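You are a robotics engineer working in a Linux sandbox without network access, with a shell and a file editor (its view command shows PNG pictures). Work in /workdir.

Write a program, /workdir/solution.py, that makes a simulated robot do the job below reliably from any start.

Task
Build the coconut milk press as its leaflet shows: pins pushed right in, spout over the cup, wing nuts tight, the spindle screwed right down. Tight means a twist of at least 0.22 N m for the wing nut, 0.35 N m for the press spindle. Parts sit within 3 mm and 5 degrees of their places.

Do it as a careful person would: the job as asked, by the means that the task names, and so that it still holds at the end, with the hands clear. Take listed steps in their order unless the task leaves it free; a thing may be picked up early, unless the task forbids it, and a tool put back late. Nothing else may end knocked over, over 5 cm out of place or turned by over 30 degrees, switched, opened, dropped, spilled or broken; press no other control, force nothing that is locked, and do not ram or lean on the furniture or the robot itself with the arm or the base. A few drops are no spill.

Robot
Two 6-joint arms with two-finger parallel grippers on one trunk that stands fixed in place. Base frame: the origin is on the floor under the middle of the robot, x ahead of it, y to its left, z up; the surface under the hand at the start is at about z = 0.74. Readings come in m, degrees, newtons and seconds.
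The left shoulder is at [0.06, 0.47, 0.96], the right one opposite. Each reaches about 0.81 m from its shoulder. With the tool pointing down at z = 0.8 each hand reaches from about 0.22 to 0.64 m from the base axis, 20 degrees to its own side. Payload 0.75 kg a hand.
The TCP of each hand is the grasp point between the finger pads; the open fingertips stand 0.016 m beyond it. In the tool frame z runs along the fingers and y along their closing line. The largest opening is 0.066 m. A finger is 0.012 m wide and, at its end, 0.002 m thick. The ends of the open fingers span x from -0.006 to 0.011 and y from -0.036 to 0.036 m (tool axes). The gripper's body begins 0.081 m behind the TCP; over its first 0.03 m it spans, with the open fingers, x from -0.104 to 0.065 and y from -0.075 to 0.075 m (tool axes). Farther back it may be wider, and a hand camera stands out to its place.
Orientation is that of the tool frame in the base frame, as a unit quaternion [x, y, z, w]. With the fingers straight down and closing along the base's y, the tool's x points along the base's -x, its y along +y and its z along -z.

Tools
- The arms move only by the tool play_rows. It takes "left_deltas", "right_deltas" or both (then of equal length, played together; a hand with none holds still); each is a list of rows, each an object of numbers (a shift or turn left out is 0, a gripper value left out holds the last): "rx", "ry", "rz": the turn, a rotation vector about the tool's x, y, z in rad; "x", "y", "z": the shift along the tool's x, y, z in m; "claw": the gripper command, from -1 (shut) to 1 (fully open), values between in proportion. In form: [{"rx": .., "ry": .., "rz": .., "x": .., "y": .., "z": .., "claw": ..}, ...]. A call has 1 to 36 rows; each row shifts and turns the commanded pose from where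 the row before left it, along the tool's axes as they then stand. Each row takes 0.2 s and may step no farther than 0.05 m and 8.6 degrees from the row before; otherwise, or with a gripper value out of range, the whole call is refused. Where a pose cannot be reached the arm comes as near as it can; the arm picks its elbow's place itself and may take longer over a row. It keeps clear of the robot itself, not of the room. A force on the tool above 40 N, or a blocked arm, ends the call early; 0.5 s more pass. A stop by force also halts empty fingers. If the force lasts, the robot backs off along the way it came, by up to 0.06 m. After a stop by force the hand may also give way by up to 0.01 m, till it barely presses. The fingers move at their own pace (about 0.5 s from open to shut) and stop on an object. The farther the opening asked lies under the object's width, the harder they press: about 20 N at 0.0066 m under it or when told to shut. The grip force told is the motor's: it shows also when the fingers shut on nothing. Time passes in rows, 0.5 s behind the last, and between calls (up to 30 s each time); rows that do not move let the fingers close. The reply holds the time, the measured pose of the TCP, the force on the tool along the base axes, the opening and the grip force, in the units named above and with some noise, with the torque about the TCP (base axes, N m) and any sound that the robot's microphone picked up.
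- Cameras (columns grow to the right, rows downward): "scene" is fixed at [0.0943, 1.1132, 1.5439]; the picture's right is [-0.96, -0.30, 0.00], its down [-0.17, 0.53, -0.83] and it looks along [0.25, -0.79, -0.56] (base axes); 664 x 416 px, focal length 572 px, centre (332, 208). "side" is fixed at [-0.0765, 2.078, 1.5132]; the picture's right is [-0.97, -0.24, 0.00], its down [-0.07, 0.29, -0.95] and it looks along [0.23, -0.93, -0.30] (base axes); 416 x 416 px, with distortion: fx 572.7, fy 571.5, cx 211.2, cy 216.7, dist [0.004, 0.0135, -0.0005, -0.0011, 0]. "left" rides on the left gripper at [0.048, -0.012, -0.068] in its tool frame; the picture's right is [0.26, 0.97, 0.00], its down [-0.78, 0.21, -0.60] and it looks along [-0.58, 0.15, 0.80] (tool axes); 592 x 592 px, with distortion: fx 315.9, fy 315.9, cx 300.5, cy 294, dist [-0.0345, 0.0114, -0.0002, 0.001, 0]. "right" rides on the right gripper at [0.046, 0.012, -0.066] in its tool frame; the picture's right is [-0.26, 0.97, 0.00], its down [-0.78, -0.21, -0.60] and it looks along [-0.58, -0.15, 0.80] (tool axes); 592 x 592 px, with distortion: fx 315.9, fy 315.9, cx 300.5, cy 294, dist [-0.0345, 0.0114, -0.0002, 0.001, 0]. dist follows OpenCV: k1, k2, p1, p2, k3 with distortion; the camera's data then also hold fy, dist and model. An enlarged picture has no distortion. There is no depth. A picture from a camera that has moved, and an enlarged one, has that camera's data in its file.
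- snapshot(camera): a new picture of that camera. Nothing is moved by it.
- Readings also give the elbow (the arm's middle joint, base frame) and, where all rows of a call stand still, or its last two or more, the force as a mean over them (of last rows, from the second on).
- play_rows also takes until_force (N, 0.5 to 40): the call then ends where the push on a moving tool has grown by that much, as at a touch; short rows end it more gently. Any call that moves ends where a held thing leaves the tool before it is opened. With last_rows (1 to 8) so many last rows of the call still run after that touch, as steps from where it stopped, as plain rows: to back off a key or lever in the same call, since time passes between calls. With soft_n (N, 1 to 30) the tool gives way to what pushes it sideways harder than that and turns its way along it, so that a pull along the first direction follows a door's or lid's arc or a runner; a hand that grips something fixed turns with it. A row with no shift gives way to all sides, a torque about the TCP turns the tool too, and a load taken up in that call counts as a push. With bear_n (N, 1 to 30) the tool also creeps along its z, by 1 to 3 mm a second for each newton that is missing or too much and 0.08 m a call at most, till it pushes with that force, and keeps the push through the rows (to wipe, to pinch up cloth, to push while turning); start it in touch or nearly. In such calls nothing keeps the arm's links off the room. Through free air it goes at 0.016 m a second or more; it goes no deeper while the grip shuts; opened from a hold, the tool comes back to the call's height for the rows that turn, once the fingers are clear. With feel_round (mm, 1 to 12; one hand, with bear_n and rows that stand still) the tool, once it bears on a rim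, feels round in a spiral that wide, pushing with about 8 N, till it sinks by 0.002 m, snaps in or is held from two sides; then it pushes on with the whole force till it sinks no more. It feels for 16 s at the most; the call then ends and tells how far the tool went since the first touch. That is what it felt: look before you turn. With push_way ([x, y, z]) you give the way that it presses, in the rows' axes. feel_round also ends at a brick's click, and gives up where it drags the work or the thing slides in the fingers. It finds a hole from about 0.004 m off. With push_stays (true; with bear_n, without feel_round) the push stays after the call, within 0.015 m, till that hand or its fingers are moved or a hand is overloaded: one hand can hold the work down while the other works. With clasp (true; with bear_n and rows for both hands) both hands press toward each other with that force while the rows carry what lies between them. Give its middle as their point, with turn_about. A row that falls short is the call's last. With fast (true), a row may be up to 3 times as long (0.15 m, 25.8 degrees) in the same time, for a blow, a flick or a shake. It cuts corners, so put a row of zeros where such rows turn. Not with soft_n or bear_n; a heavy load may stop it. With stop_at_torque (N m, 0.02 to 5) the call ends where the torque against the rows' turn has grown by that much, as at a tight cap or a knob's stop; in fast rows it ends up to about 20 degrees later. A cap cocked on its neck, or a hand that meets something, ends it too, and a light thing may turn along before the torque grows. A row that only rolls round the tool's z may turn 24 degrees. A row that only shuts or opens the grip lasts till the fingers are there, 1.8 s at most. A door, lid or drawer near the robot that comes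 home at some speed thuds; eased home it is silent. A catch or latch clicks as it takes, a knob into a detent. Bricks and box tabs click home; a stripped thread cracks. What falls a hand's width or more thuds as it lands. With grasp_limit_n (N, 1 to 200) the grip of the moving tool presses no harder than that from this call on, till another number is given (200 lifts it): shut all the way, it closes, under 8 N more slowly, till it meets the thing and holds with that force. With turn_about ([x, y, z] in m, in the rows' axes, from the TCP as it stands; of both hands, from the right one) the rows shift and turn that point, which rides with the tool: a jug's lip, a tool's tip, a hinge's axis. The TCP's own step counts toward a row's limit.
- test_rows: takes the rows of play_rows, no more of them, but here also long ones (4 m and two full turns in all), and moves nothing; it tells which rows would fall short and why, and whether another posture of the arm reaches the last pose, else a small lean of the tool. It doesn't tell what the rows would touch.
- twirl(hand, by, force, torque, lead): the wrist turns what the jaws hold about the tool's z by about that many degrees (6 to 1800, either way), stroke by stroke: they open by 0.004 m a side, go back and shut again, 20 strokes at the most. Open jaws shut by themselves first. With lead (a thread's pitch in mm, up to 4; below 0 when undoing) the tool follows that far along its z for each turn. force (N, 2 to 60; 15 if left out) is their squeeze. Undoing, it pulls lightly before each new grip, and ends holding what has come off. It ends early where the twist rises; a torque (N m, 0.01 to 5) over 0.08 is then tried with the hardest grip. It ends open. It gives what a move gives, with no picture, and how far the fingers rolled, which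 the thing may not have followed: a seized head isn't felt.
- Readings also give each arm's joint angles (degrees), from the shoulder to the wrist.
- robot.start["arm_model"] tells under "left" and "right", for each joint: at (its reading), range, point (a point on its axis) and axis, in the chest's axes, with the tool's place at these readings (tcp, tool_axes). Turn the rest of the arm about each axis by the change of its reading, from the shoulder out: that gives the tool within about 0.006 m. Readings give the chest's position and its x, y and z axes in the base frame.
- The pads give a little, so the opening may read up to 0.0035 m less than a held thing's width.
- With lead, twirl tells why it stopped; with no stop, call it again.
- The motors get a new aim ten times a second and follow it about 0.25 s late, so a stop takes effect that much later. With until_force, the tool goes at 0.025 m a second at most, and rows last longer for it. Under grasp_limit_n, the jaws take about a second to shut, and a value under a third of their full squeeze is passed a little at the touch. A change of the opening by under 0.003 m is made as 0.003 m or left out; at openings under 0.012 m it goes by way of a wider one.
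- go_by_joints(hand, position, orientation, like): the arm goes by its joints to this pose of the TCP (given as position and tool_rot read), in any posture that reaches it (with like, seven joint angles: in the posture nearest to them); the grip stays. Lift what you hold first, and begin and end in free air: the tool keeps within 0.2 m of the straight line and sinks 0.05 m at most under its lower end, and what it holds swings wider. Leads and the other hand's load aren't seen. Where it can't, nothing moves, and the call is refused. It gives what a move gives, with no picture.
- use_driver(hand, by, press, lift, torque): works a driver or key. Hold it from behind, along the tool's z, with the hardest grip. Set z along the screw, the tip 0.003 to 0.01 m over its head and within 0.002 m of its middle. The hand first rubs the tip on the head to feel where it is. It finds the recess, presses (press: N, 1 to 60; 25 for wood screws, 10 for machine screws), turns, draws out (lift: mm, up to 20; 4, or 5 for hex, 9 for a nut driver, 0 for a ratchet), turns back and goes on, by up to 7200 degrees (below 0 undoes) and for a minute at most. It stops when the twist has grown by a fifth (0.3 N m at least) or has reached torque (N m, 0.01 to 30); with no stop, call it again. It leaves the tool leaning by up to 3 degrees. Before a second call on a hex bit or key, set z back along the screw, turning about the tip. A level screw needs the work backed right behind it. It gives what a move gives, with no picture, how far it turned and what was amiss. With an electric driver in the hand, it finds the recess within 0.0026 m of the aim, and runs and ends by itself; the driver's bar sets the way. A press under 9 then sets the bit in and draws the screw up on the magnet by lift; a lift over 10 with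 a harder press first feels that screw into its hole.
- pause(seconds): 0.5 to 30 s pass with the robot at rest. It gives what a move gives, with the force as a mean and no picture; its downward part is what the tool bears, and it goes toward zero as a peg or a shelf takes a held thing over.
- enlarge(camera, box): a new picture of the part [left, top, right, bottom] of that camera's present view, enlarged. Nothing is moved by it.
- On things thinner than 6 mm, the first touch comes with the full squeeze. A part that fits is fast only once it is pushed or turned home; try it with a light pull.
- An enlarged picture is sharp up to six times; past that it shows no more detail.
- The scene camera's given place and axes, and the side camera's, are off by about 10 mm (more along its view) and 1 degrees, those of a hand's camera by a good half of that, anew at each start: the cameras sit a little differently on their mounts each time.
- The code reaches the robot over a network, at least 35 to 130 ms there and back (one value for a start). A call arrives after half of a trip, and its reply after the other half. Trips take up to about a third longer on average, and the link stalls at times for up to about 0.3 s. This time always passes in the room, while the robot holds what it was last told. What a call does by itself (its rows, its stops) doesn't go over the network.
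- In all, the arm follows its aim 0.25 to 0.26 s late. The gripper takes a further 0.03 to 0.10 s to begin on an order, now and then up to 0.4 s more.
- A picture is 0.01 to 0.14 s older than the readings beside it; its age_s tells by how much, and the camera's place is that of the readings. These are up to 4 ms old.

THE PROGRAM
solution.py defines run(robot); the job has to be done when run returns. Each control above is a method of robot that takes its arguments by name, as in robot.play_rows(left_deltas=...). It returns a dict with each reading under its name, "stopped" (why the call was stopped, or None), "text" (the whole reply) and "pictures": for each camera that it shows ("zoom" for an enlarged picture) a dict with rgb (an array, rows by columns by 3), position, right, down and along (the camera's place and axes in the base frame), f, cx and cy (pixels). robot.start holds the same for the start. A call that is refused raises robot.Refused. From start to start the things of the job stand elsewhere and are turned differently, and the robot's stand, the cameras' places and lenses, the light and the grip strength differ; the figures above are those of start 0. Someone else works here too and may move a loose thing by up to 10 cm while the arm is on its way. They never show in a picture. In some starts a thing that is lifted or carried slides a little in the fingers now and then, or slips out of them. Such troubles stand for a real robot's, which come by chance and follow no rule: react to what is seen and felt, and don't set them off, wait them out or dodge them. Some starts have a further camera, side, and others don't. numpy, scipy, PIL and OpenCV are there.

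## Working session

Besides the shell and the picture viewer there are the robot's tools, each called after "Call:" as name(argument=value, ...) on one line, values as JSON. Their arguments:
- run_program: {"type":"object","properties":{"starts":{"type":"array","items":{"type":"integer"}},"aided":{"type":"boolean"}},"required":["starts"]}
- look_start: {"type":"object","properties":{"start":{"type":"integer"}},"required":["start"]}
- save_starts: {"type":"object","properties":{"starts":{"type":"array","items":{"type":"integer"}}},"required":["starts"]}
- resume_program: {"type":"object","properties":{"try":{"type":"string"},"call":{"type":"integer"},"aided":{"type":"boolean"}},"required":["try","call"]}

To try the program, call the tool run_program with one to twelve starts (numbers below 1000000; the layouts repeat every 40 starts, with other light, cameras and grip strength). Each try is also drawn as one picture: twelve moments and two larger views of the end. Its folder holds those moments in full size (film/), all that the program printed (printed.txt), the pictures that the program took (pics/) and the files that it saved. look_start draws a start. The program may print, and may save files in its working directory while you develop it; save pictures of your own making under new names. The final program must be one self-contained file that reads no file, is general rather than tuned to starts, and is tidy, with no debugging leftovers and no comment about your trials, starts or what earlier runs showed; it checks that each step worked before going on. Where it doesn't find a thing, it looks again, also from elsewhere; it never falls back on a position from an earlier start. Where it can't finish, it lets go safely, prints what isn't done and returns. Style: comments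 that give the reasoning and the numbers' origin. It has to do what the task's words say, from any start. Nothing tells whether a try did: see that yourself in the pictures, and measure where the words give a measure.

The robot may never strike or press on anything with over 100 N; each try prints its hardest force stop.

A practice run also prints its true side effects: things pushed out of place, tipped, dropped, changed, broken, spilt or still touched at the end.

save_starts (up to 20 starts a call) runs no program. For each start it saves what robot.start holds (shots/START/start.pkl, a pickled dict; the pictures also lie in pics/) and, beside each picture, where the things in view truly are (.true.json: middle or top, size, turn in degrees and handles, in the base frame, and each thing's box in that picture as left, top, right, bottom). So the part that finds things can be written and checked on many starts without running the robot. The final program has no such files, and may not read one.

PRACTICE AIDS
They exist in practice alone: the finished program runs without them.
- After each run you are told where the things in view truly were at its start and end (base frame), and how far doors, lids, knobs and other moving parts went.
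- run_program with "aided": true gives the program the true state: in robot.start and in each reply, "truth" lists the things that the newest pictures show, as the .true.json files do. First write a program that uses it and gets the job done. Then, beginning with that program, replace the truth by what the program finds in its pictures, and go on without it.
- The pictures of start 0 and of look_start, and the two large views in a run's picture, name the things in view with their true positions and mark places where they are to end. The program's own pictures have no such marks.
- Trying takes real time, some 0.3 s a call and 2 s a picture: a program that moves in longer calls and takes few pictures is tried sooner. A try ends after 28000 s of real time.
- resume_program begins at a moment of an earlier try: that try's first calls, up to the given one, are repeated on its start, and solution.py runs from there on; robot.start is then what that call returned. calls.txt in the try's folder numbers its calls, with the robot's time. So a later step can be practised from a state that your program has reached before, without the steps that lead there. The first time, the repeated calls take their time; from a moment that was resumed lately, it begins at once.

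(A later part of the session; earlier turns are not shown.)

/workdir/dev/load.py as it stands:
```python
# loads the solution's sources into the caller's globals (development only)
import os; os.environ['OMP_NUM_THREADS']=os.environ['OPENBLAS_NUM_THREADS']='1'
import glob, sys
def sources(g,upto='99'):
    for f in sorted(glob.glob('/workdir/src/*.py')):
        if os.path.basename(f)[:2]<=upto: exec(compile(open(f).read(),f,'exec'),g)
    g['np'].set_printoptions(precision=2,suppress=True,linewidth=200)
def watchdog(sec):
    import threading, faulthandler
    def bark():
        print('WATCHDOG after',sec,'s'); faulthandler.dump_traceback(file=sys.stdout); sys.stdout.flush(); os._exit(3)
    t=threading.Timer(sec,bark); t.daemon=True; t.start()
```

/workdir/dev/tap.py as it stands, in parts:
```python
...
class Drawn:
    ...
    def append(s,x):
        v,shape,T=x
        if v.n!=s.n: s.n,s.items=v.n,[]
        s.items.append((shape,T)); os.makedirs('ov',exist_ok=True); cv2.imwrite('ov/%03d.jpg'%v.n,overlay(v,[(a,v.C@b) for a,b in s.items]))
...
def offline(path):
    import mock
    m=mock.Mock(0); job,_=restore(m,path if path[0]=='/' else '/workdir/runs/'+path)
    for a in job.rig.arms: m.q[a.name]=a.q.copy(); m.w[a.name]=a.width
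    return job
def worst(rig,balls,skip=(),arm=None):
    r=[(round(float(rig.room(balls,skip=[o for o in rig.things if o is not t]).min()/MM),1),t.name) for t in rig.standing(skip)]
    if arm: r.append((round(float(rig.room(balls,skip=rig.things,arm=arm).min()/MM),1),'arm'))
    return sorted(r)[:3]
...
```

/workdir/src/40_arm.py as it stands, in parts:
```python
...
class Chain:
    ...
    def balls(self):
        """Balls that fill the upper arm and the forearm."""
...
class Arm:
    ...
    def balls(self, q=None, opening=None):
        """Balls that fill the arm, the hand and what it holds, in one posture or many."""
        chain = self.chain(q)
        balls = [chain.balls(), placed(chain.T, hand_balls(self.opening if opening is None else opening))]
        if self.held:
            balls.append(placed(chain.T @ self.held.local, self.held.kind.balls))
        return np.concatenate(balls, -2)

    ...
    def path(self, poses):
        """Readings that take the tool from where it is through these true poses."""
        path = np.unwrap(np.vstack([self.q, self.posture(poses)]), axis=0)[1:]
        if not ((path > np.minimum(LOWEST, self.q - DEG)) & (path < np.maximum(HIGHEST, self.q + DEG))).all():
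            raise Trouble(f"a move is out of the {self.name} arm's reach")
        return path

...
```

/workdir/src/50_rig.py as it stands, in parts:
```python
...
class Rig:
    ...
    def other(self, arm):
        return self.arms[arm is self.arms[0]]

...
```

```bash
cd /workdir; cat src/75_hands.py
```

```text
# ---------------------------------------------------------------- taking, fitting and leaving parts

class Hands:
    def __init__(self, rig, eyes, finder):
        self.rig, self.eyes, self.finder = rig, eyes, finder

    def reach(self, arm, T, back):
        """Bring the tool to the pose T by way of a point so far behind it."""
        self.rig.travel(arm, arm.posture(moved(T, back)))
        arm.line(T)

    def close_on(self, plan):
        """Put the fingers round a part, after a last look at it, and shut them."""
        arm, bite, thing, kind = plan.arm, plan.bite, plan.source.thing, plan.source.thing.kind
        thing.T, arm.tried = plan.start, (kind, bite)
        if arm.width < WIDEST - 3 * MM:
            arm.grip(WIDEST)
        self.rig.travel(arm, arm.posture(thing.T @ bite.G @ shift(z=-HOVER)))
        view = self.eyes.look(arm, thing.middle, thing.shape.size + 0.02)
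        if thing.anchor is None and kind is not BASE:
            fit = self.finder.close_fit(view, kind, thing.T, self.eyes.blinds(thing))
        else:
            fit = locate(view, thing.shape, [Fit(thing.T, spread(3, 1.5))], self.eyes.blinds(thing), tries=80)
        self.eyes.drawn.append((view, thing.shape, inv(view.C) @ fit.T))
        off = change(thing.T, fit.T, bite.centre)
        print('   v%d hover %.2f' % (view.n, fit.merit), off / np.repeat([MM, DEG], 3))
        if fit.merit < LIKELY - 0.05:
            raise Lost(thing)
        thing.T = fit.T
        if norm(off[:3]) > 0.012 or norm(off[3:]) > 15 * DEG:
            raise Trouble(f"the {thing.name} lies otherwise than it seemed")
        G = thing.T @ bite.G
        if bite.opening * MM < WIDEST - 3 * MM:
            arm.grip(bite.opening * MM)
        arm.line(G @ shift(z=-0.022))
        arm.settle(G @ shift(z=-0.022), within=1.2 * MM, slack=G[:3, 2], tries=4)
        arm.line(G, step=0.008)
        arm.settle(G, within=1.2 * MM, tries=2)
        if norm(change(arm.T, G)[:3]) > 5 * MM:
            raise Trouble(f"the fingers don't get round the {thing.name}")
        arm.grip(0, grasp_limit_n=kind.squeeze)
        print('   width %.1f of %.1f' % (arm.width / MM, bite.width), change(arm.T, G) / np.repeat([MM, DEG], 3))
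        if not -5 < arm.width / MM - bite.width < 3.5:
            raise Trouble(f"the fingers shut to {arm.width / MM:.0f} mm on the {thing.name}")

    def take(self, plan):
        """Pick a part up, and see how it sits in the hand."""
        arm, thing, out = plan.arm, plan.source.thing, plan.source.out
        self.close_on(plan)
        # The fingers have drawn the part to their middle.
        centre = carry(inv(arm.T) @ thing.T, plan.bite.centre)
        thing.anchor, thing.local, thing.seat = arm, shift(y=-centre[1]) @ inv(arm.T) @ thing.T, None
        arm.held, arm.bite = thing, plan.bite
        if out.any():
            arm.line(moved(arm.T, out), step=0.01)
            self.check_hold(arm)

    def grip_doubt(self, arm, size=1.0):
        """A held part shifts along the pads, and above all swings about the closing line."""
        pivot = lever(arm.held.middle - carry(arm.T, np.array([PAD_X, 0, TIP - 4]) * MM))
        return pivot @ turned(spread(np.array([1.5, 0.7, 1.5]) * size, np.array([2, 4, 2]) * size), arm.T) @ pivot.T

    def check_hold(self, arm):
        """Measure how a part sits in the hand. If it has slid down a long way, its upright edges still
        fit where it was; so any fit that isn't very good has to beat those farther down."""
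        thing, eyes = arm.held, self.eyes
        size, clarity, blinds = thing.shape.size, thing.kind.clarity, eyes.blinds(thing)
        for own in (True, False):
            view = eyes.look(arm, thing.middle, 1.3 * size) if own else eyes.watch(
                [self.rig.other(arm)], thing.middle, size + 0.03, 0.3, 30, [thing])
            fit = locate(view, thing.shape, [Fit(thing.T, self.grip_doubt(arm, 1 if own else 2))], blinds, tries=60)
            if fit.merit < (SURE + 0.03) * clarity:
                priors = [Fit(moved(thing.T, -drop * Z), self.grip_doubt(arm, wide))
                          for drop in np.arange(0, min(size, 0.075), 0.008) for wide in (2.5, 7)]
                other = locate(view, thing.shape, priors, blinds, tries=50)
                fit = other if other.merit > fit.merit + 0.04 and other.share > 0.6 * fit.share else fit
            eyes.drawn.append((view, thing.shape, inv(view.C) @ fit.T))
            print('   v%d hold %.2f share %.2f' % (view.n, fit.merit / clarity, fit.share), change(thing.T, fit.T, thing.shape.middle) / np.repeat([MM, DEG], 3))
            if fit.merit > LIKELY * clarity:
                thing.T = fit.T
                return
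        raise Trouble(f"the {thing.name} doesn't show in the hand")

    def leave(self, arm, anchor=None):
        """Let go of a part where it is, and draw the hand back."""
        thing = arm.held
        arm.relax()
        thing.attach(anchor)
        arm.held = arm.tried = None
        arm.grip(arm.bite.opening * MM)
        arm.line(arm.T @ shift(z=-HOVER), step=0.012)

    def put_down(self, arm, T):
        """Set the held part down at the pose T. The last 3 mm make sure that it stands."""
        self.rig.travel(arm, arm.posture(moved(T, 0.03 * Z) @ inv(arm.held.local)))
        with contextlib.suppress(Trouble):  # it has to be put down all the same
            self.check_hold(arm)
        tool = T @ inv(arm.held.local)
        self.reach(arm, moved(tool, 0.008 * Z), 0.014 * Z)
        arm.settle(moved(tool, 0.008 * Z), within=1.5 * MM, tries=3)
        arm.line(moved(tool, -0.003 * Z), step=0.003)
        self.leave(arm)

    def gauge(self, arm, point, seat, thing, doubt):
        """A Gauge for a part and its seat's guides, which have some play on the base."""
        doubts = {self.finder.base: spread(2.5, 0.5)}
        for guide in reversed(seat.guides):
            doubts.setdefault(guide, spread(*guide.kind.play))
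        if seat.kind is NUT:  # the stud has only 0.7 mm of play in the crosshead's hole
            post, crosshead = seat.guides
            post.attach(crosshead)
            hole = lever(post.middle - carry(post.T, (SHOULDER_Z + 16) * MM * Z))
            doubts[post] = hole @ spread((0.5, 0.5, 0.3), (0.8, 0.8, 1.5)) @ hole.T
        return Gauge(self.eyes, arm, point, {**doubts, thing: doubt}, [*seat.guides, thing])

    def line_up(self, arm, seat, guide, point, radius):
        """Measure a held part against the guide that it is to meet at a point."""
        thing = arm.held
        gauge = self.gauge(arm, point, seat, thing, self.grip_doubt(arm))
        gauge.take(self.eyes.look(arm, (point + thing.middle) / 2, max(seat.radius, 0.7 * thing.shape.size)), (thing, guide))
        doubt = gauge.narrow(thing, guide, seat.inward, radius, 0.35 * MM, [self.rig.other(arm)])
        print('   lined up, doubt %.2f' % (doubt / MM), change(thing.T, seat.place() @ seat.variant(thing.T), seat.tip) / np.repeat([MM, DEG], 3))
        if gauge.scores[thing] < 0.45:
            raise Trouble(f"the {thing.name} doesn't show in the hand")
        if doubt > 1.2 * MM:
            raise Lost(self.finder.base)

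    @contextlib.contextmanager
    def base_held_down(self, worker, end):
        """A pin takes about as much force as slides the base. So while one arm works its way to the
        pose 'end', the other presses on the plate with 20 N, which about doubles its friction."""
        rig, base, arm = self.rig, self.finder.base, self.rig.other(worker)
        spots = carry(base.T, np.array([(x, y, PLATE) for x, y in itertools.product((50, -95), (-85, -55, 55, 85))]) * MM)
        leans = [-Z] + [level(a) * np.sin(lean) - Z * np.cos(lean) for lean in (20 * DEG, 35 * DEG) for a in np.arange(12) * np.pi / 6]
        T = np.array([frame(z, level(a), p) for p in spots for z in leans for a in np.arange(8) * np.pi / 4]) @ shift(-PAD_X * MM, 0, -TIP * MM)
        q = arm.posture(moved(T, 0.02 * Z))
        cost = strain(q) + 0.1 * np.nan_to_num(np.abs(q - arm.q)).sum(1) + T[:, 2, 2]
        # The worker's command leads it by some 40 mm, and the robot keeps that clear of the other arm.
        ahead = worker.posture([worker.T, end, moved(end, 0.04 * base.T[:3, 0])])
        busy = worker.balls(ahead[np.isfinite(ahead).all(1)])
        for i in np.argsort(cost)[:np.isfinite(cost).sum()]:
            balls = arm.balls(q[i], 0)
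            if (rig.apart(balls, busy) > 0.03 and rig.room(balls) > 0.012
                    and rig.room(arm.balls(arm.posture(moved(T[i], 0.008 * Z)), 0)) > 0.004 and rig.route(arm, q[i]) is not None):
                break
        else:
            print('   no brace')
            yield
            return
        print('   brace', carry(inv(base.T), T[i, :3, 3]) / MM, T[i, :3, 2])
        tip = np.array([PAD_X, 0, TIP]) * MM
        arm.grip(0, grasp_limit_n=200)
        rig.travel(arm, q[i], make_way=False)
        try:
            arm.line(moved(T[i], -2 * MM * Z), step=4 * MM)
            arm.press([arm.T] * 5, [-Z * force for force in (4, 8, 12, 16, 20)], tip)
            print('   braced', change(T[i], arm.T, tip) / np.repeat([MM, DEG], 3), arm.force)
            yield
        finally:
            worker.relax()
            arm.relax()
            arm.line(moved(arm.T, 0.025 * Z))

    def hook(self, arm, seat, variant):
        """The posts lean in their sockets by up to 3 mm at the top, each its own way. So the crosshead
        goes onto one stud first, tilted, and draws that along till the other hole is over its stud.
        If it lands on a stud's top it swivels in the fingers, which the hand's camera shows."""
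        thing = arm.held
        posts = sorted(seat.guides, key=lambda post: -norm(post.middle - self.rig.other(arm).shoulder))
        holes = [POST_Y * MM * Y * np.sign(carry(inv(seat.place() @ variant), post.middle)[1]) for post in posts]

        def top(i):
            return carry(posts[i].T, STUD_TOP * MM * Z)

        def over(i, heights, aside=0 * Z):
            """The tool's pose with hole i over its stud, and both holes so many mm above the studs' tops."""
            T = seat.place() @ variant @ turn(X, (heights[0] - heights[1]) * MM / (2 * holes[0][1]))
            return moved(T, top(i) + heights[i] * MM * Z + aside - carry(T, holes[i])) @ inv(thing.local)

        missed = None
        for _ in range(9):
            heights = np.array([(carry(thing.T, holes[i]) - top(i))[2] / MM for i in (0, 1)])
            print('   hook', heights, 'studs apart %.1f' % (norm(top(0) - top(1)) / MM))
            if heights.max() < -3.5:
                return True
            i = int(heights[0] < -3.5)
            ready, near, down = np.array([[(7, 22), (2.5, 19), (-7, 10)], [(-7, 5), (-7, 2.5), (-8, -7)]][i])
            if missed == i:
                # Friction drags the post along to the end of its play; so the circles are wider than that.
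                arm.trace([over(i, heights + (down - heights) * t, (3 + 3 * t) * MM * level(4 * np.pi * t))
                           for t in np.linspace(0, 1, 18)] + [over(i, down)] * 2)
                missed = None
            else:
                arm.line(over(i, ready), step=5 * MM)
                self.line_up(arm, seat, posts[i], top(i), 0.055)
                arm.line(over(i, near), step=5 * MM)
                arm.settle(over(i, near), carry(thing.local, holes[i]), slack=Z, tries=8 - 3 * i)
                arm.line(over(i, down), step=1.5 * MM)
                missed = i
            self.check_hold(arm)
        return False

    def insert(self, arm, seat, goal):
        """Push the held part into its seat. Tells whether it has gone in; a pin, at least half way."""
        thing, way = arm.held, seat.inward
        tip, across = carry(thing.local, seat.tip), frame(way, goal[:3, 1])[:3, :2].T

        def tool(short, aside=np.zeros(2)):
            return moved(goal, aside @ across - short * way) @ inv(thing.local)

        if seat.short(thing) > seat.depth:
            arm.line(tool(seat.depth + 2.5 * MM), about=tip)
            arm.settle(tool(seat.depth + 2.5 * MM), tip, slack=way)
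            arm.line(tool(max(seat.depth - 7 * MM, -2 * MM)), step=2.5 * MM)
        # A pin is a push fit: at the end it gets a little more force than it slid with.
        force, firm, aside, stalls, on_rim = 0.0, 10.0 * (seat.kind is PIN), np.zeros(2), 0, False
        short = min(seat.short(thing) + 3 * MM, seat.depth)
        for _ in range(40):
            before, short = short, seat.short(thing)
            off = across @ change(thing.T, goal, seat.tip)[:3]
            print('      F %.0f short %.1f' % (force, short / MM), off / MM, arm.force)
            if norm(off) > 0.012:
                raise Trouble(f"the {thing.name} is far off its place")
            inside, moving = short < max(seat.depth - 4.5 * MM, 1.5 * MM), before - short > 0.8 * MM
            if inside and on_rim:  # it may only have given way in the fingers
                self.check_hold(arm)
                if not seat.entered(thing, MM):
                    return False
                tip = carry(thing.local, seat.tip)
            on_rim = not inside and force > 0
            home = short < (2 * MM if force >= 3 and not moving else 1.2 * MM)
            if stalls == 2 or home and force >= firm:
                break
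            if inside and moving and not force and not firm and short > 2 * MM:
                arm.line(tool(-2 * MM), step=4 * MM)
                continue
            if firm and short > 2.5 * MM:
                firm = min(force + 2.5, seat.force)
            if not moving or not force or home:
                most = seat.force if inside else min(seat.force, 11)  # on a rim, more would only shove the base
                stalls += force >= most
                force = min(force + 1 + seat.force / 15, most)
            # On the rim it is steered back to the middle; a wriggle helps it over chamfers and friction.
            aside = aside * 0.5 if inside else np.clip(aside + 0.6 * off, -2.5 * MM, 2.5 * MM)
            radius = (seat.wriggle if force > 2 else MM) + stalls * MM
            circle = [] if moving or home else [radius * level(a)[:2] for a in np.arange(6) * np.pi / 3]
            poses = [tool(short - 2 * MM, aside + step) for step in (*circle, 0, 0)]
            arm.press(poses, [force * way] * len(poses), tip)
        return short < (seat.depth / 2 if seat.kind is PIN else 2.5 * MM)

    def start_thread(self, arm, seat, goal):
        """Turn a nut or the spindle a little under a light push. Once its thread has caught, it
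        doesn't follow the hand up."""
        tip = carry(arm.held.local, seat.tip)
        poses = [around(goal, goal[:3, 3], -Z * a) @ inv(arm.held.local) for a in np.linspace(0, TWIST, 13)]
        arm.press(poses, [-3 * Z] * len(poses), tip)
        low = arm.T
        arm.trace([moved(low, up * MM * Z) for up in (3, 6, 9)])
        rise = change(low, arm.T, tip)[2]
        print('   thread: short %.1f rise %.1f' % ((carry(low, tip) - goal[:3, 3])[2] / MM, rise / MM), arm.force)
        if rise < 4 * MM:
            arm.trace([low])
        return rise < 4 * MM

    def fit(self, arm, seat, end):
        """Bring the held part to its seat, where it is to have about the pose 'end', and put it in.
        A pin or a thread that has been started goes on from where it is."""
        thing, variant = arm.held, seat.variant(end)

        def before():
            return moved(seat.place() @ variant, -seat.inward * (seat.depth + 0.008)) @ inv(thing.local)

        def started():
            return seat.entered(thing, 12 * MM * (seat.kind is PIN))

        def withdraw():
            if seat.short(thing) < seat.depth + 3 * MM:
                arm.line(moved(arm.T, seat.inward * (seat.short(thing) - seat.depth - 0.008)), step=5 * MM)

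        def attempt():
            self.check_hold(arm)
            if not started():
                withdraw()
                arm.line(before(), step=5 * MM, about=carry(thing.local, seat.tip))
            if seat.kind is not CROSSHEAD:
                mouth = carry(thing.T, seat.tip) + (seat.short(thing) - seat.depth) / 2 * seat.inward
                self.line_up(arm, seat, seat.guides[0], mouth, seat.radius)
            elif not self.hook(arm, seat, variant):
                raise Trouble("the crosshead doesn't go over the studs")
            goal = seat.place() @ variant
            end = goal @ inv(thing.local)
            with self.base_held_down(arm, end) if seat.kind is PIN else contextlib.nullcontext():
                if seat.kind is not PIN:
                    self.rig.make_room(arm, arm.path([end]))
                home = self.insert(arm, seat, goal)
                if seat.travel:
                    home = seat.entered(thing, 0) and self.start_thread(arm, seat, goal)
                if not home:
                    withdraw()
                return home

        if not started():
            self.reach(arm, before(), -0.006 * seat.inward)
        try:
            if not any(attempt() for _ in range(3)):
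                raise Trouble(f"the {thing.name} doesn't go into its place")
        except Trouble:
            if (arm.adrift or seat.kind is PIN) and seat.entered(thing, 3 * MM):  # it sticks: better to take it anew
                self.leave(arm, self.finder.base)
            elif seat.entered(thing, -3 * MM):
                with contextlib.suppress(Trouble):
                    withdraw()
            raise

    def back_off(self, arm):
        """After a mishap, get the hand into free air: upward with a part, else back along the fingers."""
        if self.rig.room(arm.balls()) < 0.015:
            arm.relax()
            if not arm.held:
                arm.grip(arm.width + 0.012)
            arm.line(moved(arm.T, 0.03 * Z) if arm.held else arm.T @ shift(z=-0.035), step=0.008)

    def inspect(self, thing, seat):
        """Look at a part in its seat. Gives how far it is off, as a shift (mm) and a turn (degrees)."""
        for doubt in (spread(1.5, 1.5), spread(7, 8)):
            gauge = self.gauge(None, thing.middle, seat, thing, doubt)
            gauge.narrow(thing, seat.guides[-1], 0 * Z, max(seat.radius, thing.shape.size + 0.01), 0.6 * MM, self.rig.arms)
            off = change(seat.place() @ shift(z=-seat.travel) @ seat.variant(thing.T), thing.T, thing.shape.middle)
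            if len(seat.turns) > 2:  # it may be turned any way about its own axis
                off[3:] = cross(seat.place()[:3, 2], thing.T[:3, 2])
            print('   inspect', thing.name, 'score %.2f' % gauge.scores[thing], off / np.repeat([MM, DEG], 3))
            if gauge.scores[thing] > LIKELY - 0.05:
                return norm(off[:3]) / MM, norm(off[3:]) / DEG
        raise Lost(thing)
```

```bash
cd /workdir; cat src/40_arm.py
```

```text
# ---------------------------------------------------------------- the arms
# Lengths and limits are those of robot.start["arm_model"]; its third joint is locked.

UPPER, ELBOW_SET, FORE, HAND = np.hypot(0.3, 0.06), np.arctan2(0.06, 0.3), 0.3, 0.1997
LOWEST = np.array([-175, -104, 2, -175, -105, -175]) * DEG
HIGHEST = np.array([175, 70, 178, 175, 126, 175]) * DEG
WIDEST = 0.066
# Friction, from hysteresis loops of these arms: degrees by which each joint trails its command,
# the same for each N m of its load, and degrees by which it hangs low for each N m.
LAG = np.array([0.23, 0.0, 0.0, 0.06, 0.06, 0.1])
LAG_BY_LOAD = np.array([0, 0.1, 0.105, 0, 0, 0])
DROOP = np.array([0, 0.165, 0.15, 0.5, 0.5, 0])
STIFFNESS = np.array([75, 265, 227, 32, 45, 10])  # N m / rad


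def spin(a, i, j):
    """Rotation matrices that turn axis i toward axis j by the angles a."""
    R = np.zeros(np.shape(a) + (3, 3))
    R[..., 3 - i - j, 3 - i - j] = 1
    R[..., i, i] = R[..., j, j] = np.cos(a)
    R[..., j, i] = np.sin(a)
    R[..., i, j] = -R[..., j, i]
    return R


class Chain:
    """An arm at the joint angles q (one set or many): tool pose T, joint axes and points on them."""

    def __init__(self, shoulder, q):
        q = np.moveaxis(np.asarray(q, float), -1, 0)
        waist = spin(q[0], 0, 1)
        fore = waist @ spin(q[1] + q[2], 2, 0)
        rolled = fore @ spin(q[3], 0, 1)
        R = rolled @ spin(q[4], 2, 0) @ spin(q[5], 0, 1)
        self.elbow = shoulder + UPPER * (waist @ spin(q[1] + ELBOW_SET, 2, 0))[..., 2]
        self.wrist = self.elbow + FORE * fore[..., 2]
        self.T = np.zeros(R.shape[:-2] + (4, 4))
        self.T[..., :3, :3], self.T[..., :3, 3], self.T[..., 3, 3] = R, self.wrist + HAND * R[..., 2], 1
        self.axes = np.stack([waist[..., 2], waist[..., 1], waist[..., 1], fore[..., 2], rolled[..., 1], R[..., 2]], -2)
        self.shoulder = shoulder + 0 * self.elbow
        self.points = np.stack([self.shoulder] * 2 + [self.elbow] + [self.wrist] * 3, -2)

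    def jacobian(self, point):
        return np.vstack([cross(self.axes, point - self.points).T, self.axes.T])

    def load(self):
        """Gravity's torque on each joint (N m), from rough masses; it only scales fitted terms."""
        masses = ((0.8, (self.shoulder + self.elbow) / 2, 2), (0.75, (self.elbow + self.wrist) / 2, 4),
                  (0.85, self.wrist + 0.075 * self.axes[..., 5, :], 6))
        return sum(9.81 * m * (cross(c[..., None, :] - self.points, -Z) * self.axes).sum(-1) * (np.arange(6) < n)
                   for m, c, n in masses)

    def balls(self):
        """Balls that fill the upper arm and the forearm."""
        t = np.linspace(0, 1, 7)[:, None]
        links = [a[..., None, :] * (1 - t) + b[..., None, :] * t
                 for a, b in ((self.shoulder, self.elbow), (self.elbow, self.wrist))]
        centres = np.concatenate([links[0][..., 3:6, :], links[1]], -2)
        return np.concatenate([centres, np.full(centres.shape[:-1] + (1,), 0.042)], -1)


def joints_for(shoulder, T):
    """Joint angles for tool poses, NaN out of reach. The wrist is always bent the same way, so that
    no move has to pass through a straight wrist."""
    w = T[..., :3, 3] - HAND * T[..., :3, 2] - shoulder
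    with np.errstate(invalid="ignore"):
        bend = np.arccos(((w * w).sum(-1) - UPPER ** 2 - FORE ** 2) / (2 * UPPER * FORE))
    waist = np.arctan2(w[..., 1], w[..., 0])
    lean = (np.arctan2(np.hypot(w[..., 0], w[..., 1]), w[..., 2])
            - np.arctan2(FORE * np.sin(bend), UPPER + FORE * np.cos(bend)))
    M = np.swapaxes(spin(waist, 0, 1) @ spin(lean + bend, 2, 0), -1, -2) @ T[..., :3, :3]
    return np.stack([waist, lean - ELBOW_SET, bend + ELBOW_SET, np.arctan2(M[..., 1, 2], M[..., 0, 2]),
                     np.arccos(np.clip(M[..., 2, 2], -1, 1)), np.arctan2(M[..., 2, 1], -M[..., 2, 0])], -1)


def strain(q):
    """How awkward a posture is: 0 when easy, infinite when out of bounds. Near a stretched elbow
    or a straight wrist a small move of the tool takes a large one of the joints."""
    def nearing(room, hard, soft):
        with np.errstate(invalid="ignore"):
            return np.where(room > hard * DEG, np.clip((soft * DEG - room) / ((soft - hard) * DEG), 0, 1) ** 2, np.inf)

    # Seen from the wrist, the case on the gripper's back stands 47 degrees off the tool's axis.
    case_to_forearm = np.arccos(-0.731 * np.sin(q[..., 4]) * np.cos(q[..., 5]) - 0.682 * np.cos(q[..., 4]))
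    return (nearing(np.minimum(q - LOWEST, HIGHEST - q).min(-1), 3, 16) + 2 * nearing(q[..., 2] - ELBOW_SET, 14, 50)
            + 2 * nearing(q[..., 4], 8, 32) + nearing(case_to_forearm, 36, 50))


def told_place(picture):
    """A camera's pose as the robot tells it."""
    axes = np.column_stack([picture[k] for k in ("right", "down", "along")])
    return pose(rot(cv2.Rodrigues(axes)[0]), picture["position"])


class Trouble(Exception):
    """A step went wrong; the text says what was seen or felt."""


class HeldBack(Trouble):
    """The robot has cut a move short, to keep clear of itself."""


class Arm:
    """One arm: what its motors read, where it truly is, and how to get it somewhere exactly.

    Callers deal in true poses. The motors' readings q differ from the true joint angles by
    offsets and sag, which are calibrated from pictures. The command (aim) in turn has to lead the
    readings by each joint's friction, and by a remainder (trim) that is learnt along the way.
    """

    def __init__(self, rig, name):
        self.rig, self.name = rig, name
        self.side = 1 if name == "left" else -1
        self.shoulder = np.array([0.06, 0.47 * self.side, 0.96])
        self.signs = np.array([-self.side, 1, 1, -self.side, 1, -self.side])  # the left arm's readings are mirrored
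        self.offsets, self.sag = np.zeros(6), np.zeros(6)
        self.trim, self.sense = np.zeros(6), np.zeros(6)
        self.adrift = True  # its command isn't known exactly
        self.held = self.bite = self.tried = None  # what it holds and how; the kind and bite last tried
        start = rig.robot.start
        self.read(start)
        self.aim = self.q.copy()
        self.lens = start["pictures"][name]
        self.told_mount = self.mount = self.first_mount = inv(self.T) @ told_place(self.lens)

    def read(self, reply):
        q = np.delete(reply[f"{self.name}_joint angles"], 2) * self.signs * DEG
        # The angles come rounded to 0.1 degrees; the position is finer and makes up for that.
        chain = Chain(self.shoulder, q)
        J = chain.jacobian(chain.T[:3, 3])[:3]
        self.q = q + J.T @ np.linalg.solve(J @ J.T + 0.01 * np.eye(3), reply[f"{self.name}_position"] - chain.T[:3, 3])
        self.force = np.array(reply.get(f"{self.name}_mean force", reply[f"{self.name}_contact_force"]))
        self.moment = np.array(reply[f"{self.name}_moment"])
        self.width = reply[f"{self.name}_grip_width"]

    def errors(self, q):
        return self.offsets + self.sag * Chain(self.shoulder, q).load()

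    def chain(self, q=None):
        q = self.q if q is None else q
        return Chain(self.shoulder, q + self.errors(q))

    @property
    def T(self):
        return self.chain().T

    @property
    def opening(self):
        """The grip's width in whole mm."""
        return int(np.clip(round(self.width / MM), 0, WIDEST / MM))

    def posture(self, T, rough=False):
        """Readings that would put the tool at these true poses."""
        q = joints_for(self.shoulder, np.asarray(T))
        return q - (self.offsets if rough else self.errors(q - self.offsets))

    def balls(self, q=None, opening=None):
        """Balls that fill the arm, the hand and what it holds, in one posture or many."""
        chain = self.chain(q)
        balls = [chain.balls(), placed(chain.T, hand_balls(self.opening if opening is None else opening))]
        if self.held:
            balls.append(placed(chain.T @ self.held.local, self.held.kind.balls))
        return np.concatenate(balls, -2)

    def blinds(self, q=None):
        """The solids of the arm, as they stand in a camera's way: the fingers first."""
        chain = self.chain(q)
        links = ((chain.shoulder, chain.elbow), (chain.elbow, chain.wrist))
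        return ([(fingers_shape(self.opening), chain.T, 0.7 * MM), (BODY, chain.T, 0)]
                + [(LINK, frame(b - a, chain.axes[1], a), 0) for a, b in links])

    def rows(self, aims):
        """Rows through these commands, split where a step is too long for one row."""
        if not np.isfinite(aims).all():
            raise Trouble(f"a move is out of the {self.name} arm's reach")
        rows = []
        for aim in aims:
            for n in range(1, 200):
                T = Chain(self.shoulder, np.linspace(self.aim, aim, n + 1)).T
                steps = [np.r_[D[:3, 3], rotvec(D)] for D in (inv(a) @ b for a, b in zip(T, T[1:]))]
                if all(norm(s[:3]) < 0.049 and norm(s[3:]) < 8.5 * DEG for s in steps):
                    break
            rows += [dict(zip(("x", "y", "z", "rx", "ry", "rz"), map(float, s))) for s in steps]
            self.aim = aim
        return rows

    def roll(self, to, step=23 * DEG):
        """Rows that turn the last joint alone; those may be three times as long as others."""
        by, n = to - self.aim[5], int(abs(to - self.aim[5]) / step) + 1
        self.aim = np.r_[self.aim[:5], to]
        return [{"rz": float(by / n)}] * n

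    def play(self, rows, **options):
        for i in range(0, len(rows), 36):
            try:
                reply = self.rig.call("play_rows", **{f"{self.name}_deltas": rows[i:i + 36]}, **options)
                if reply["stopped"]:
                    raise Trouble(f"the {self.name} arm stopped: {reply['stopped']}")
            except Trouble:
                self.aim, self.sense, self.adrift = self.q.copy(), np.zeros(6), True
                raise
            if f"{self.name} hand out of reach" in reply["text"]:
                # The command stays wherever it got to. Up to 8 N the force reading is mere friction.
                push = self.force * 0.8 * (norm(self.force) > 8)
                self.aim, self.adrift = self.q - push @ self.chain().jacobian(self.T[:3, 3])[:3] / STIFFNESS, True
                self.take_aim()
                raise HeldBack(f"the robot holds the {self.name} arm back")

    def take_aim(self):
        """Command the arm outright to where it is, so that its command is known again."""
        aim = self.lead(self.q[None])[0]
        T = Chain(self.shoulder, aim).T
        v = rotvec(T)
        with contextlib.suppress(Trouble):  # it is refused very near the other arm; the next way tries again
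            self.rig.call("go_by_joints", hand=self.name, position=T[:3, 3].tolist(),
                          orientation=[*(unit(v) * np.sin(norm(v) / 2)).tolist(), float(np.cos(norm(v) / 2))],
                          like=np.insert(aim * self.signs / DEG, 2, 0).tolist())
            self.aim, self.adrift = aim, False

    def lead(self, path, share=0.8):
        """Commands that draw the joints along a path of readings. A little less than the whole
        friction is allowed for: falling short is easier to mend than overshooting."""
        load = Chain(self.shoulder, path).load()
        aims, before = [], self.q
        for q, lag, droop in zip(path, (LAG + LAG_BY_LOAD * np.abs(load)) * DEG, DROOP * load * DEG):
            self.sense = np.clip(self.sense + (q - before) / (0.05 * DEG), -1, 1)
            aims.append(q + self.trim - droop + share * self.sense * lag)
            before = q
        return aims

    def path(self, poses):
        """Readings that take the tool from where it is through these true poses."""
        path = np.unwrap(np.vstack([self.q, self.posture(poses)]), axis=0)[1:]
        if not ((path > np.minimum(LOWEST, self.q - DEG)) & (path < np.maximum(HIGHEST, self.q + DEG))).all():
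            raise Trouble(f"a move is out of the {self.name} arm's reach")
        return path

    def paced(self, path, step):
        """Points on a finely given path of readings, at most so far apart, easing in and out."""
        T = Chain(self.shoulder, path).T
        turns = np.arccos(np.clip((np.einsum("nij,nij->n", T[1:, :3, :3], T[:-1, :3, :3]) - 1) / 2, -1, 1))
        effort = np.max([norm(np.diff(T[:, :3, 3], axis=0), axis=1) / step, turns / (7.5 * DEG),
                         np.abs(np.diff(path, axis=0)).max(1) / (12 * DEG)], 0)
        along = np.r_[0, np.cumsum(effort + 1e-9)]
        n = int(np.ceil(along[-1] + (along[-1] > 1.5)))
        pace = np.minimum(np.minimum(np.arange(n), np.arange(n)[::-1]) + 0.5, 1)
        marks = np.cumsum(pace) / pace.sum() * along[-1]
        return np.column_stack([np.interp(marks, along, q) for q in path.T])

    def run(self, *paths, step=0.035):
        """Go along finely given paths of readings, slowing down between them."""
        try:
            self.play(self.rows(self.lead(np.vstack([self.paced(path, step) for path in paths]))))
        except HeldBack:
            if np.abs(self.q - paths[-1][-1]).max() > 1.5 * DEG:
                raise

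    def line(self, T, step=0.02, about=(0, 0, 0)):
        """Move straight to a true pose; the tool's point 'about' keeps to the line."""
        A, B = self.T @ shift(*about), T @ shift(*about)
        way = change(A, B)
        n = int(norm(way[:3]) / 0.005 + norm(way[3:]) / (3 * DEG)) + 1
        poses = [nudged(A, way * k / n) @ shift(*-np.array(about)) for k in range(n + 1)]
        self.run(self.path(poses), step=step)

    def trace(self, poses, **options):
        """One row for each of these true poses."""
        self.play(self.rows(self.lead(self.path(poses))), **options)

    def press(self, poses, forces, about=(0, 0, 0), **options):
        """One row for each of these true poses, with the tool's point 'about' pushing with a force.
        The joints differ tenfold in stiffness, so each is led by just what its share of the load bends it."""
        path = self.path(poses)
        aims = self.lead(path)
        for aim, q, T, force in zip(aims, path, poses, forces):
            J = self.chain(q).jacobian(carry(T, about))[:3]
            # The robot calls the arm blocked when it trails its command by 75 mm, or the waist by 7.5 degrees.
            ahead = path[0] - self.q
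            bend = ahead + force @ J / STIFFNESS
            bend[0] = np.clip(bend[0], *np.array([-1, 1]) * min(6.5 * DEG, 0.063 / norm(J[:, 0])))
            aim += bend / max(norm(J @ bend) / 0.068, 1) - ahead
        self.play(self.rows(aims), **options)

    def relax(self):
        """Take the push off what the tool is touching: command it to where it is."""
        self.sense = np.zeros(6)
        self.run(np.array([self.q] * 2))

    def settle(self, T, about=(0, 0, 0), within=0.6 * MM, slack=None, tries=8):
        """In free air, creep on till the tool's point 'about' is where T puts it. An error along
        the direction 'slack' counts little. Gives the error that is left."""
        goal = self.path([T])[0]
        for k in range(tries + 1):
            miss = change(self.T, T, about)
            if slack is not None:
                miss[:3] -= 0.7 * slack * (miss[:3] @ slack)
            left = max(norm(miss[:3]), 0.05 * norm(miss[3:]))
            if left < within * (1 + k / tries) or k == tries:
                return left
            error, sense = goal - self.q, self.sense
            self.trim += 0.6 * np.clip(error * (error * sense > 0), -DEG, DEG)
            aim = self.lead(goal[None])[0]
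            # The robot passes over very small changes of a command; a little roll makes it attend.
            roll = np.eye(6)[5] * 2 * DEG
            self.play(self.rows([aim + roll, aim - roll, aim]))

    def grip(self, width, **options):
        self.play([{"claw": float(np.clip(2 * width / WIDEST - 1, -1, 1))}], **options)
```

```bash
cd /workdir; cat dev/tap.py
```

```text
# development helpers: loads the sources, draws overlays, saves views
import load, pickle, os
load.sources(globals())
def overlay(view,items,scale=1):
    im=np.ascontiguousarray(view.rgb[...,::-1]).copy()
    if scale!=1: im=cv2.resize(im,None,fx=scale,fy=scale,interpolation=cv2.INTER_CUBIC)
    cols=[(0,255,0),(255,0,255),(255,255,0),(0,255,255),(255,0,0),(0,128,255)]
    for k,(shape,T) in enumerate(items):
        for u,v in (Trace(view,shape,T,(),1500).uv+.5)*scale-.5: cv2.circle(im,(int(u*8+4),int(v*8+4)),5,cols[k%6],-1,cv2.LINE_AA,3)
    return im
def pack(v): return dict(png=cv2.imencode('.png',v.rgb)[1],f=v.f,cx=v.centre[0]+.5,cy=v.centre[1]+.5,C=v.C,blinds=[(('F',[w for w in range(67) if fingers_shape(w) is s][0]) if s not in (BODY,LINK) else ('B' if s is BODY else 'L',0),T,m) for s,T,m in v.blinds])
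def unpack(d):
    v=View(dict(d,rgb=cv2.imdecode(d['png'],1)),d['C']); v.blinds=[(fingers_shape(k[1]) if k[0]=='F' else BODY if k[0]=='B' else LINK,T,m) for k,T,m in d['blinds']]; return v
NAMES={'base':'press base','cup':'white milk cup','pan':'drip pan','basket':'press basket','plunger':'press plunger','post':'press post','pin':'locking pin','crosshead':'press crosshead','wing nut':'wing nut','spindle':'press spindle','frame board':'press frame board','basket board':'press basket board','leaflet':'press leaflet'}
class Drawn:
    def __init__(s): s.n,s.items=None,[]
    def append(s,x):
        v,shape,T=x
        if v.n!=s.n: s.n,s.items=v.n,[]
        s.items.append((shape,T)); os.makedirs('ov',exist_ok=True); cv2.imwrite('ov/%03d.jpg'%v.n,overlay(v,[(a,v.C@b) for a,b in s.items]))
class Tap:
    """wraps rig/eyes: counts calls, keeps truth and views"""
    def __init__(s,rig,eyes):
        s.rig,s.eyes,s.truth,s.views,s.calls,s.t0=rig,eyes,{},[],0,time.time(); s.last={}; s.data=[]; s.nv=0; eyes.drawn=Drawn()
        s.note(rig.robot.start); call,look=rig.call,eyes.look
        def tcall(m,**a):
            s.calls+=1; r=call(m,**a); s.note(r); s.last=r; r.get('stopped') and print('   STOP',s.calls,str(r['stopped'])[:110]); [print('   SHORT',s.calls,l[:6],l[l.find('('):][:120]) for l in r.get('text','').splitlines() if 'out of reach' in l]; s.data.append((s.calls,m,[(x.aim.copy(),x.q.copy(),x.force,x.moment) for x in rig.arms])); return r
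        def tlook(*a,**k):
            v=look(*a,**k); v.n=s.nv; s.nv+=1; os.makedirs('vw',exist_ok=True); pickle.dump(pack(v),open('vw/%03d.pkl'%v.n,'wb')); return v
        rig.call,eyes.look=tcall,tlook
    def note(s,r):
        by={}
        for t in r.get('truth',[]) or []: by.setdefault(t['name'],[]).append(t)
        for n,ts in by.items():
            old=[o for o in s.truth.get(n,[]) if all(norm(np.subtract(o['centre'],t['centre']))>.01 for t in ts)]
            s.truth[n]=(ts+old)[:2 if n in('press post','locking pin','wing nut') else 1]
    def errors(s,only=None):
        out=[]
        for t in s.rig.things:
            if NAMES.get(t.name) in s.truth and (only is None or t.name in(only,'base')):
                d=min((t.middle-x['centre'] for x in s.truth[NAMES[t.name]]),key=norm)*1e3
                out.append('%s %s%s'%(t.name,np.round(d,1).tolist(),' WRONG' if norm(d)>15 else ''))
        return '; '.join(out)
KINDS={k.name:k for k in (BASE,*FIXTURES,*PARTS)}
def save(job,tap,name):
    rig=job.rig; th=[t for t in rig.things if t.name in KINDS]
    ref=lambda a: None if a is None else ('arm',rig.arms.index(a)) if isinstance(a,Arm) else ('thing',th.index(a))
    d=dict(calls=tap.calls,things=[(t.name,t.local,ref(t.anchor),t.seat) for t in th],
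      arms=[{k:v for k,v in vars(a).items() if k not in('rig','held','bite','tried')}|dict(held=th.index(a.held) if a.held else None,bite=vars(a.bite) if getattr(a,'bite',None) else None) for a in rig.arms],
      sightings=[(rig.arms.index(s[0]),*s[1:]) for s in job.eyes.sightings],spell=job.eyes.spell,doubt=job.eyes.doubt,extra=getattr(job,'extra',None),done=job.done)
    pickle.dump(d,open(f'ck_{name}.pkl','wb')); print('== checkpoint',name,'call',tap.calls,'t',int(time.time()-tap.t0))
def restore(robot,path):
    d=pickle.load(open(path,'rb')); start=robot.start
    fake=dict(pictures={h:a['lens'] for h,a in zip(HANDS,d['arms'])})
    for h in HANDS: fake|={h+'_joint angles':[0,20,0,70,0,80,0],h+'_position':np.zeros(3),h+'_contact_force':np.zeros(3),h+'_moment':np.zeros(3),h+'_grip_width':0}
    robot.start=fake; job=Job(robot); robot.start=start; rig=job.rig
    th=[Thing(KINDS[n],T) for n,T,_,_ in d['things']]
    for t,(_,_,r,seat) in zip(th,d['things']): t.anchor=None if r is None else rig.arms[r[1]] if r[0]=='arm' else th[r[1]]; t.seat=seat
    rig.things+=th; job.finder.base=job.finder.found(BASE)[0]
    for a,v in zip(rig.arms,d['arms']):
        vars(a).update(v); a.held=None if v['held'] is None else th[v['held']]; a.bite=Bite(**{k:x for k,x in v['bite'].items() if k!='rough'}) if v['bite'] else None
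    job.eyes.sightings=[(rig.arms[s[0]],*s[1:]) for s in d['sightings']]; job.eyes.spell=d['spell']; job.eyes.doubt=d['doubt']; job.extra=d.get('extra'); job.done=d.get('done') or [n for n in STEPS if job.part(n)]
    return job,d['calls']
def harness(robot,body,ck=None,limit=2500,tail=25):
    import traceback,sys
    load.watchdog(limit); out=sys.stdout; sys.stdout=open('log.txt','w',buffering=1)
    job,calls=restore(robot,ck) if ck else (Job(robot),0)
    tap=Tap(job.rig,job.eyes); tap.calls=calls
    try: body(job,tap)
    except Exception: traceback.print_exc(file=sys.stdout,limit=-4)
    try: pickle.dump(tap.data,open('data.pkl','wb')); save(job,tap,'end')
    except Exception: traceback.print_exc(file=sys.stdout,limit=-4)
    sys.stdout=out; tail and print(''.join(open('log.txt').readlines()[-tail:]))
def offline(path):
    import mock
    m=mock.Mock(0); job,_=restore(m,path if path[0]=='/' else '/workdir/runs/'+path)
    for a in job.rig.arms: m.q[a.name]=a.q.copy(); m.w[a.name]=a.width
    return job
def worst(rig,balls,skip=(),arm=None):
    r=[(round(float(rig.room(balls,skip=[o for o in rig.things if o is not t]).min()/MM),1),t.name) for t in rig.standing(skip)]
    if arm: r.append((round(float(rig.room(balls,skip=rig.things,arm=arm).min()/MM),1),'arm'))
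    return sorted(r)[:3]
def tru(tap,name,near):
    t=min(tap.truth[NAMES[name]],key=lambda x:norm(near-x['centre'])); return {k:v for k,v in t.items() if k not in('box','name','size')}
def measure(job,tap,thing,seat,cam,msg='',move=False):
    g=job.hands.gauge(thing.anchor if isinstance(thing.anchor,Arm) else None,thing.middle,seat,thing,spread(2,(3,3,12)))
    v=job.eyes.watch([cam],thing.middle,.04,.22,30,[thing]) if move else job.eyes.look(cam,thing.middle,thing.shape.size+.015)
    g.take(v); L=inv(job.part('crosshead').T)@thing.T; t=tru(tap,thing.name,thing.middle)
    print('M',msg,'score %.2f'%g.scores[thing],'xyz',L[:3,3]/MM,'tilt %.1f yaw %.0f'%(angle(L[:3,2],Z)/DEG,heading(thing.T[:3,0])/DEG),'| true',t['centre'],t['yaw'],t['tilt'],t['foot_top_z'])

def view_of(run,n): return unpack(pickle.load(open('/workdir/runs/%s/vw/%03d.pkl'%(run,n),'rb')))
def full(robot,ck=None,limit=5000,upto=None):
    """the whole job (or the rest of it) with a checkpoint after each step"""
    def body(job,tap):
        import resource
        insist=job.insist; job.deadline=time.monotonic()+limit-600
        def tinsist(action,*a,**k):
            name=a[0] if a else action.__name__
            if ck and (name=='survey' or name in job.done or name=='tow' and 'survey' not in ck): return
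            print('##',name); insist(action,*a,**k); save(job,tap,name.replace(' ',''))
            if name==upto: raise Stuck('stop here')
        job.insist=tinsist
        finish(job)
        r=resource.getrusage(resource.RUSAGE_SELF); print('== cpu %d s, mem %d MB, robot %s s, wall %d'%(r.ru_utime,r.ru_maxrss/1e3,tap.last.get('time_s'),time.time()-tap.t0))
    harness(robot,body,ck,limit,tail=0)
    print(''.join(l[:200] for l in open('log.txt') if l.startswith(('Trouble','Giving','Not done','The press','== cpu','Traceback','WATCH')) or 'Error' in l))
```

```bash
cd /workdir; dev/lg 040_start32 "## left pin" | head -60
```

```text
## left pin
left pin plan 2.39 False ('right', ([ 0., 0., -13.]), 14.3, 4, 0, ([ 0.36, -0.14, 0.76])) 86.2s
 v72 hover 0.75 [ 1.5 -2.42 -2.31 -0.16 -0.18 -0.02]
 width 13.4 of 14.3 [-0.34 -0. 0.45 -0.01 0.01 0.04]
 v73 hold 0.83 share 0.65 [ 0.75 0.68 -0.4 0.3 -0.51 -0.28]
 v74 hold 0.76 share 0.66 [ 0.06 0.01 -0.07 0.15 -0.26 0.09]
 v75 close pin 0.76 [ 362.71 -147.17 757.31] tilt 90
 put down 0.76 [-0.72 -0.23 1.12 -0.78 0.34 -0.01]
left pin plan 1.95 True ('left', ([ 0., 0., -13.]), 14.3, 40, 40, ([0.37, 0.18, 0.77])) 1.6s
 v76 hover 0.78 [ 1.94 -3.02 2.84 0.49 0.08 -0.12]
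 width 13.4 of 14.3 [-0.42 0.71 0.11 -0.28 0.13 0.02]
 v77 hold 0.70 share 0.58 [ 0.43 -0.64 0.4 -0.86 -1.42 0.29]
 v78 hold 0.67 share 0.58 [-0.9 -0.06 0.17 -0.51 0.86 0.21]
 lined up, doubt 0.31 [38.67 -1.54 0.28 -0.65 0.75 0.5 ]
 brace [-97.68 -57.87 27.97] [ 0. 0.34 -0.94]
 braced [ 2.57 0.87 2.13 0.11 -0.32 -0.01] [ 0.2 -0.5 19.5]
 F 0 short 28.7 [0.02 0.25] [-7.3 5.3 5.6]
 F 3 short 28.5 [-0.1 0.35] [-3.8 3. 0.8]
 F 5 short 26.0 [ 1.04 -0.06] [-4.9 -1. -4.8]
 v81 hold 0.71 share 0.56 [ 0.01 -0.09 -0.23 0.26 1.12 0.04]
 F 5 short 23.7 [0.49 0.11] [-5.6 -0.7 1.1]
 F 5 short 23.1 [0.44 0.29] [-7.1 0.3 2.7]
 F 8 short 20.1 [ 1.09 -0.3 ] [-6.8 -2. -4.1]
 F 8 short 18.3 [ 1.87 -0.25] [-10. 2.4 -1.8]
 F 8 short 15.4 [ 1.91 -0.44] [-9.8 2.1 0.3]
 F 8 short 12.1 [ 1.98 -0.71] [-10.2 2.7 0.9]
 F 8 short 9.5 [ 1.69 -0.42] [-10.5 2. 1.4]
 F 8 short 6.9 [ 1.83 -0.44] [-11.6 2.8 1.4]
 F 8 short 4.4 [ 1.55 -0.57] [-11.1 1.9 1.9]
 F 8 short 3.3 [ 1.49 -0.36] [-11.1 3.7 1.5]
 F 8 short 1.1 [ 1.42 -0.54] [-9.7 2.6 0.4]
 F 11 short -0.2 [ 1.3 -0.37] [-15.8 3.9 2. ]
Trouble: no camera can be brought to look there.
Trouble: no camera can be brought to look there.
Trouble: no camera can be brought to look there.
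Trouble: no camera can be brought to look there.
Trouble: no camera can be brought to look there.
Trouble: no camera can be brought to look there.
Trouble: no camera can be brought to look there.
Trouble: no camera can be brought to look there.
Trouble: no camera can be brought to look there.
Giving up: no camera can be brought to look there.
Not done: left pin, right pin, pan, basket, plunger, crosshead, left nut, right nut, spindle.
== cpu 107 s, mem 334 MB, robot 583.2 s, wall 738
== checkpoint end call 338 t 738
```

```bash
cd /workdir; export OMP_NUM_THREADS=1 OPENBLAS_NUM_THREADS=1; cat > /tmp/a.py <<'E'
import sys; sys.path.append('/workdir/dev')
from tap import *
np.set_printoptions(precision=3,suppress=True)
job=offline('040_start32/ck_end.pkl'); rig=job.rig
for a in rig.arms:
    print(a.name,a.q/DEG,a.T[:3,3],a.adrift,a.width,worst(rig,a.balls(),arm=rig.other(a)))
for t in rig.things: print(t.name,t.seat,t.middle if hasattr(t,'middle') else '')
E
python /tmp/a.py
```

```text
left [  1.38 -27.32 109.77  -3.41  81.66   1.1 ] [0.33 0.47 1.1 ] False 0.0266 [(40.0, 'arm'), (40.0, 'base'), (40.0, 'basket')]
right [  1.87 -26.14 109.67  -4.71  79.17   1.  ] [ 0.33 -0.47  1.1 ] False 0.0 [(40.0, 'arm'), (40.0, 'base'), (40.0, 'basket')]
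robot's platform None [-0.16  0.    0.42]
base None [0.36 0.1  0.77]
leaflet None [0.78 0.11 0.87]
frame board None [ 0.48 -0.14  0.77]
basket board None [0.47 0.43 0.74]
pan None [0.37 0.49 0.76]
crosshead None [ 0.49 -0.15  0.76]
post left post [0.39 0.18 0.83]
basket None [0.34 0.28 0.78]
plunger None [0.61 0.37 0.79]
cup cup [0.3  0.1  0.77]
spindle None [ 0.57 -0.27  0.76]
wing nut None [ 0.29 -0.24  0.75]
wing nut None [ 0.41 -0.28  0.75]
post right post [0.39 0.02 0.83]
pin None [ 0.35 -0.08  0.76]
pin left pin [0.38 0.18 0.77]
```

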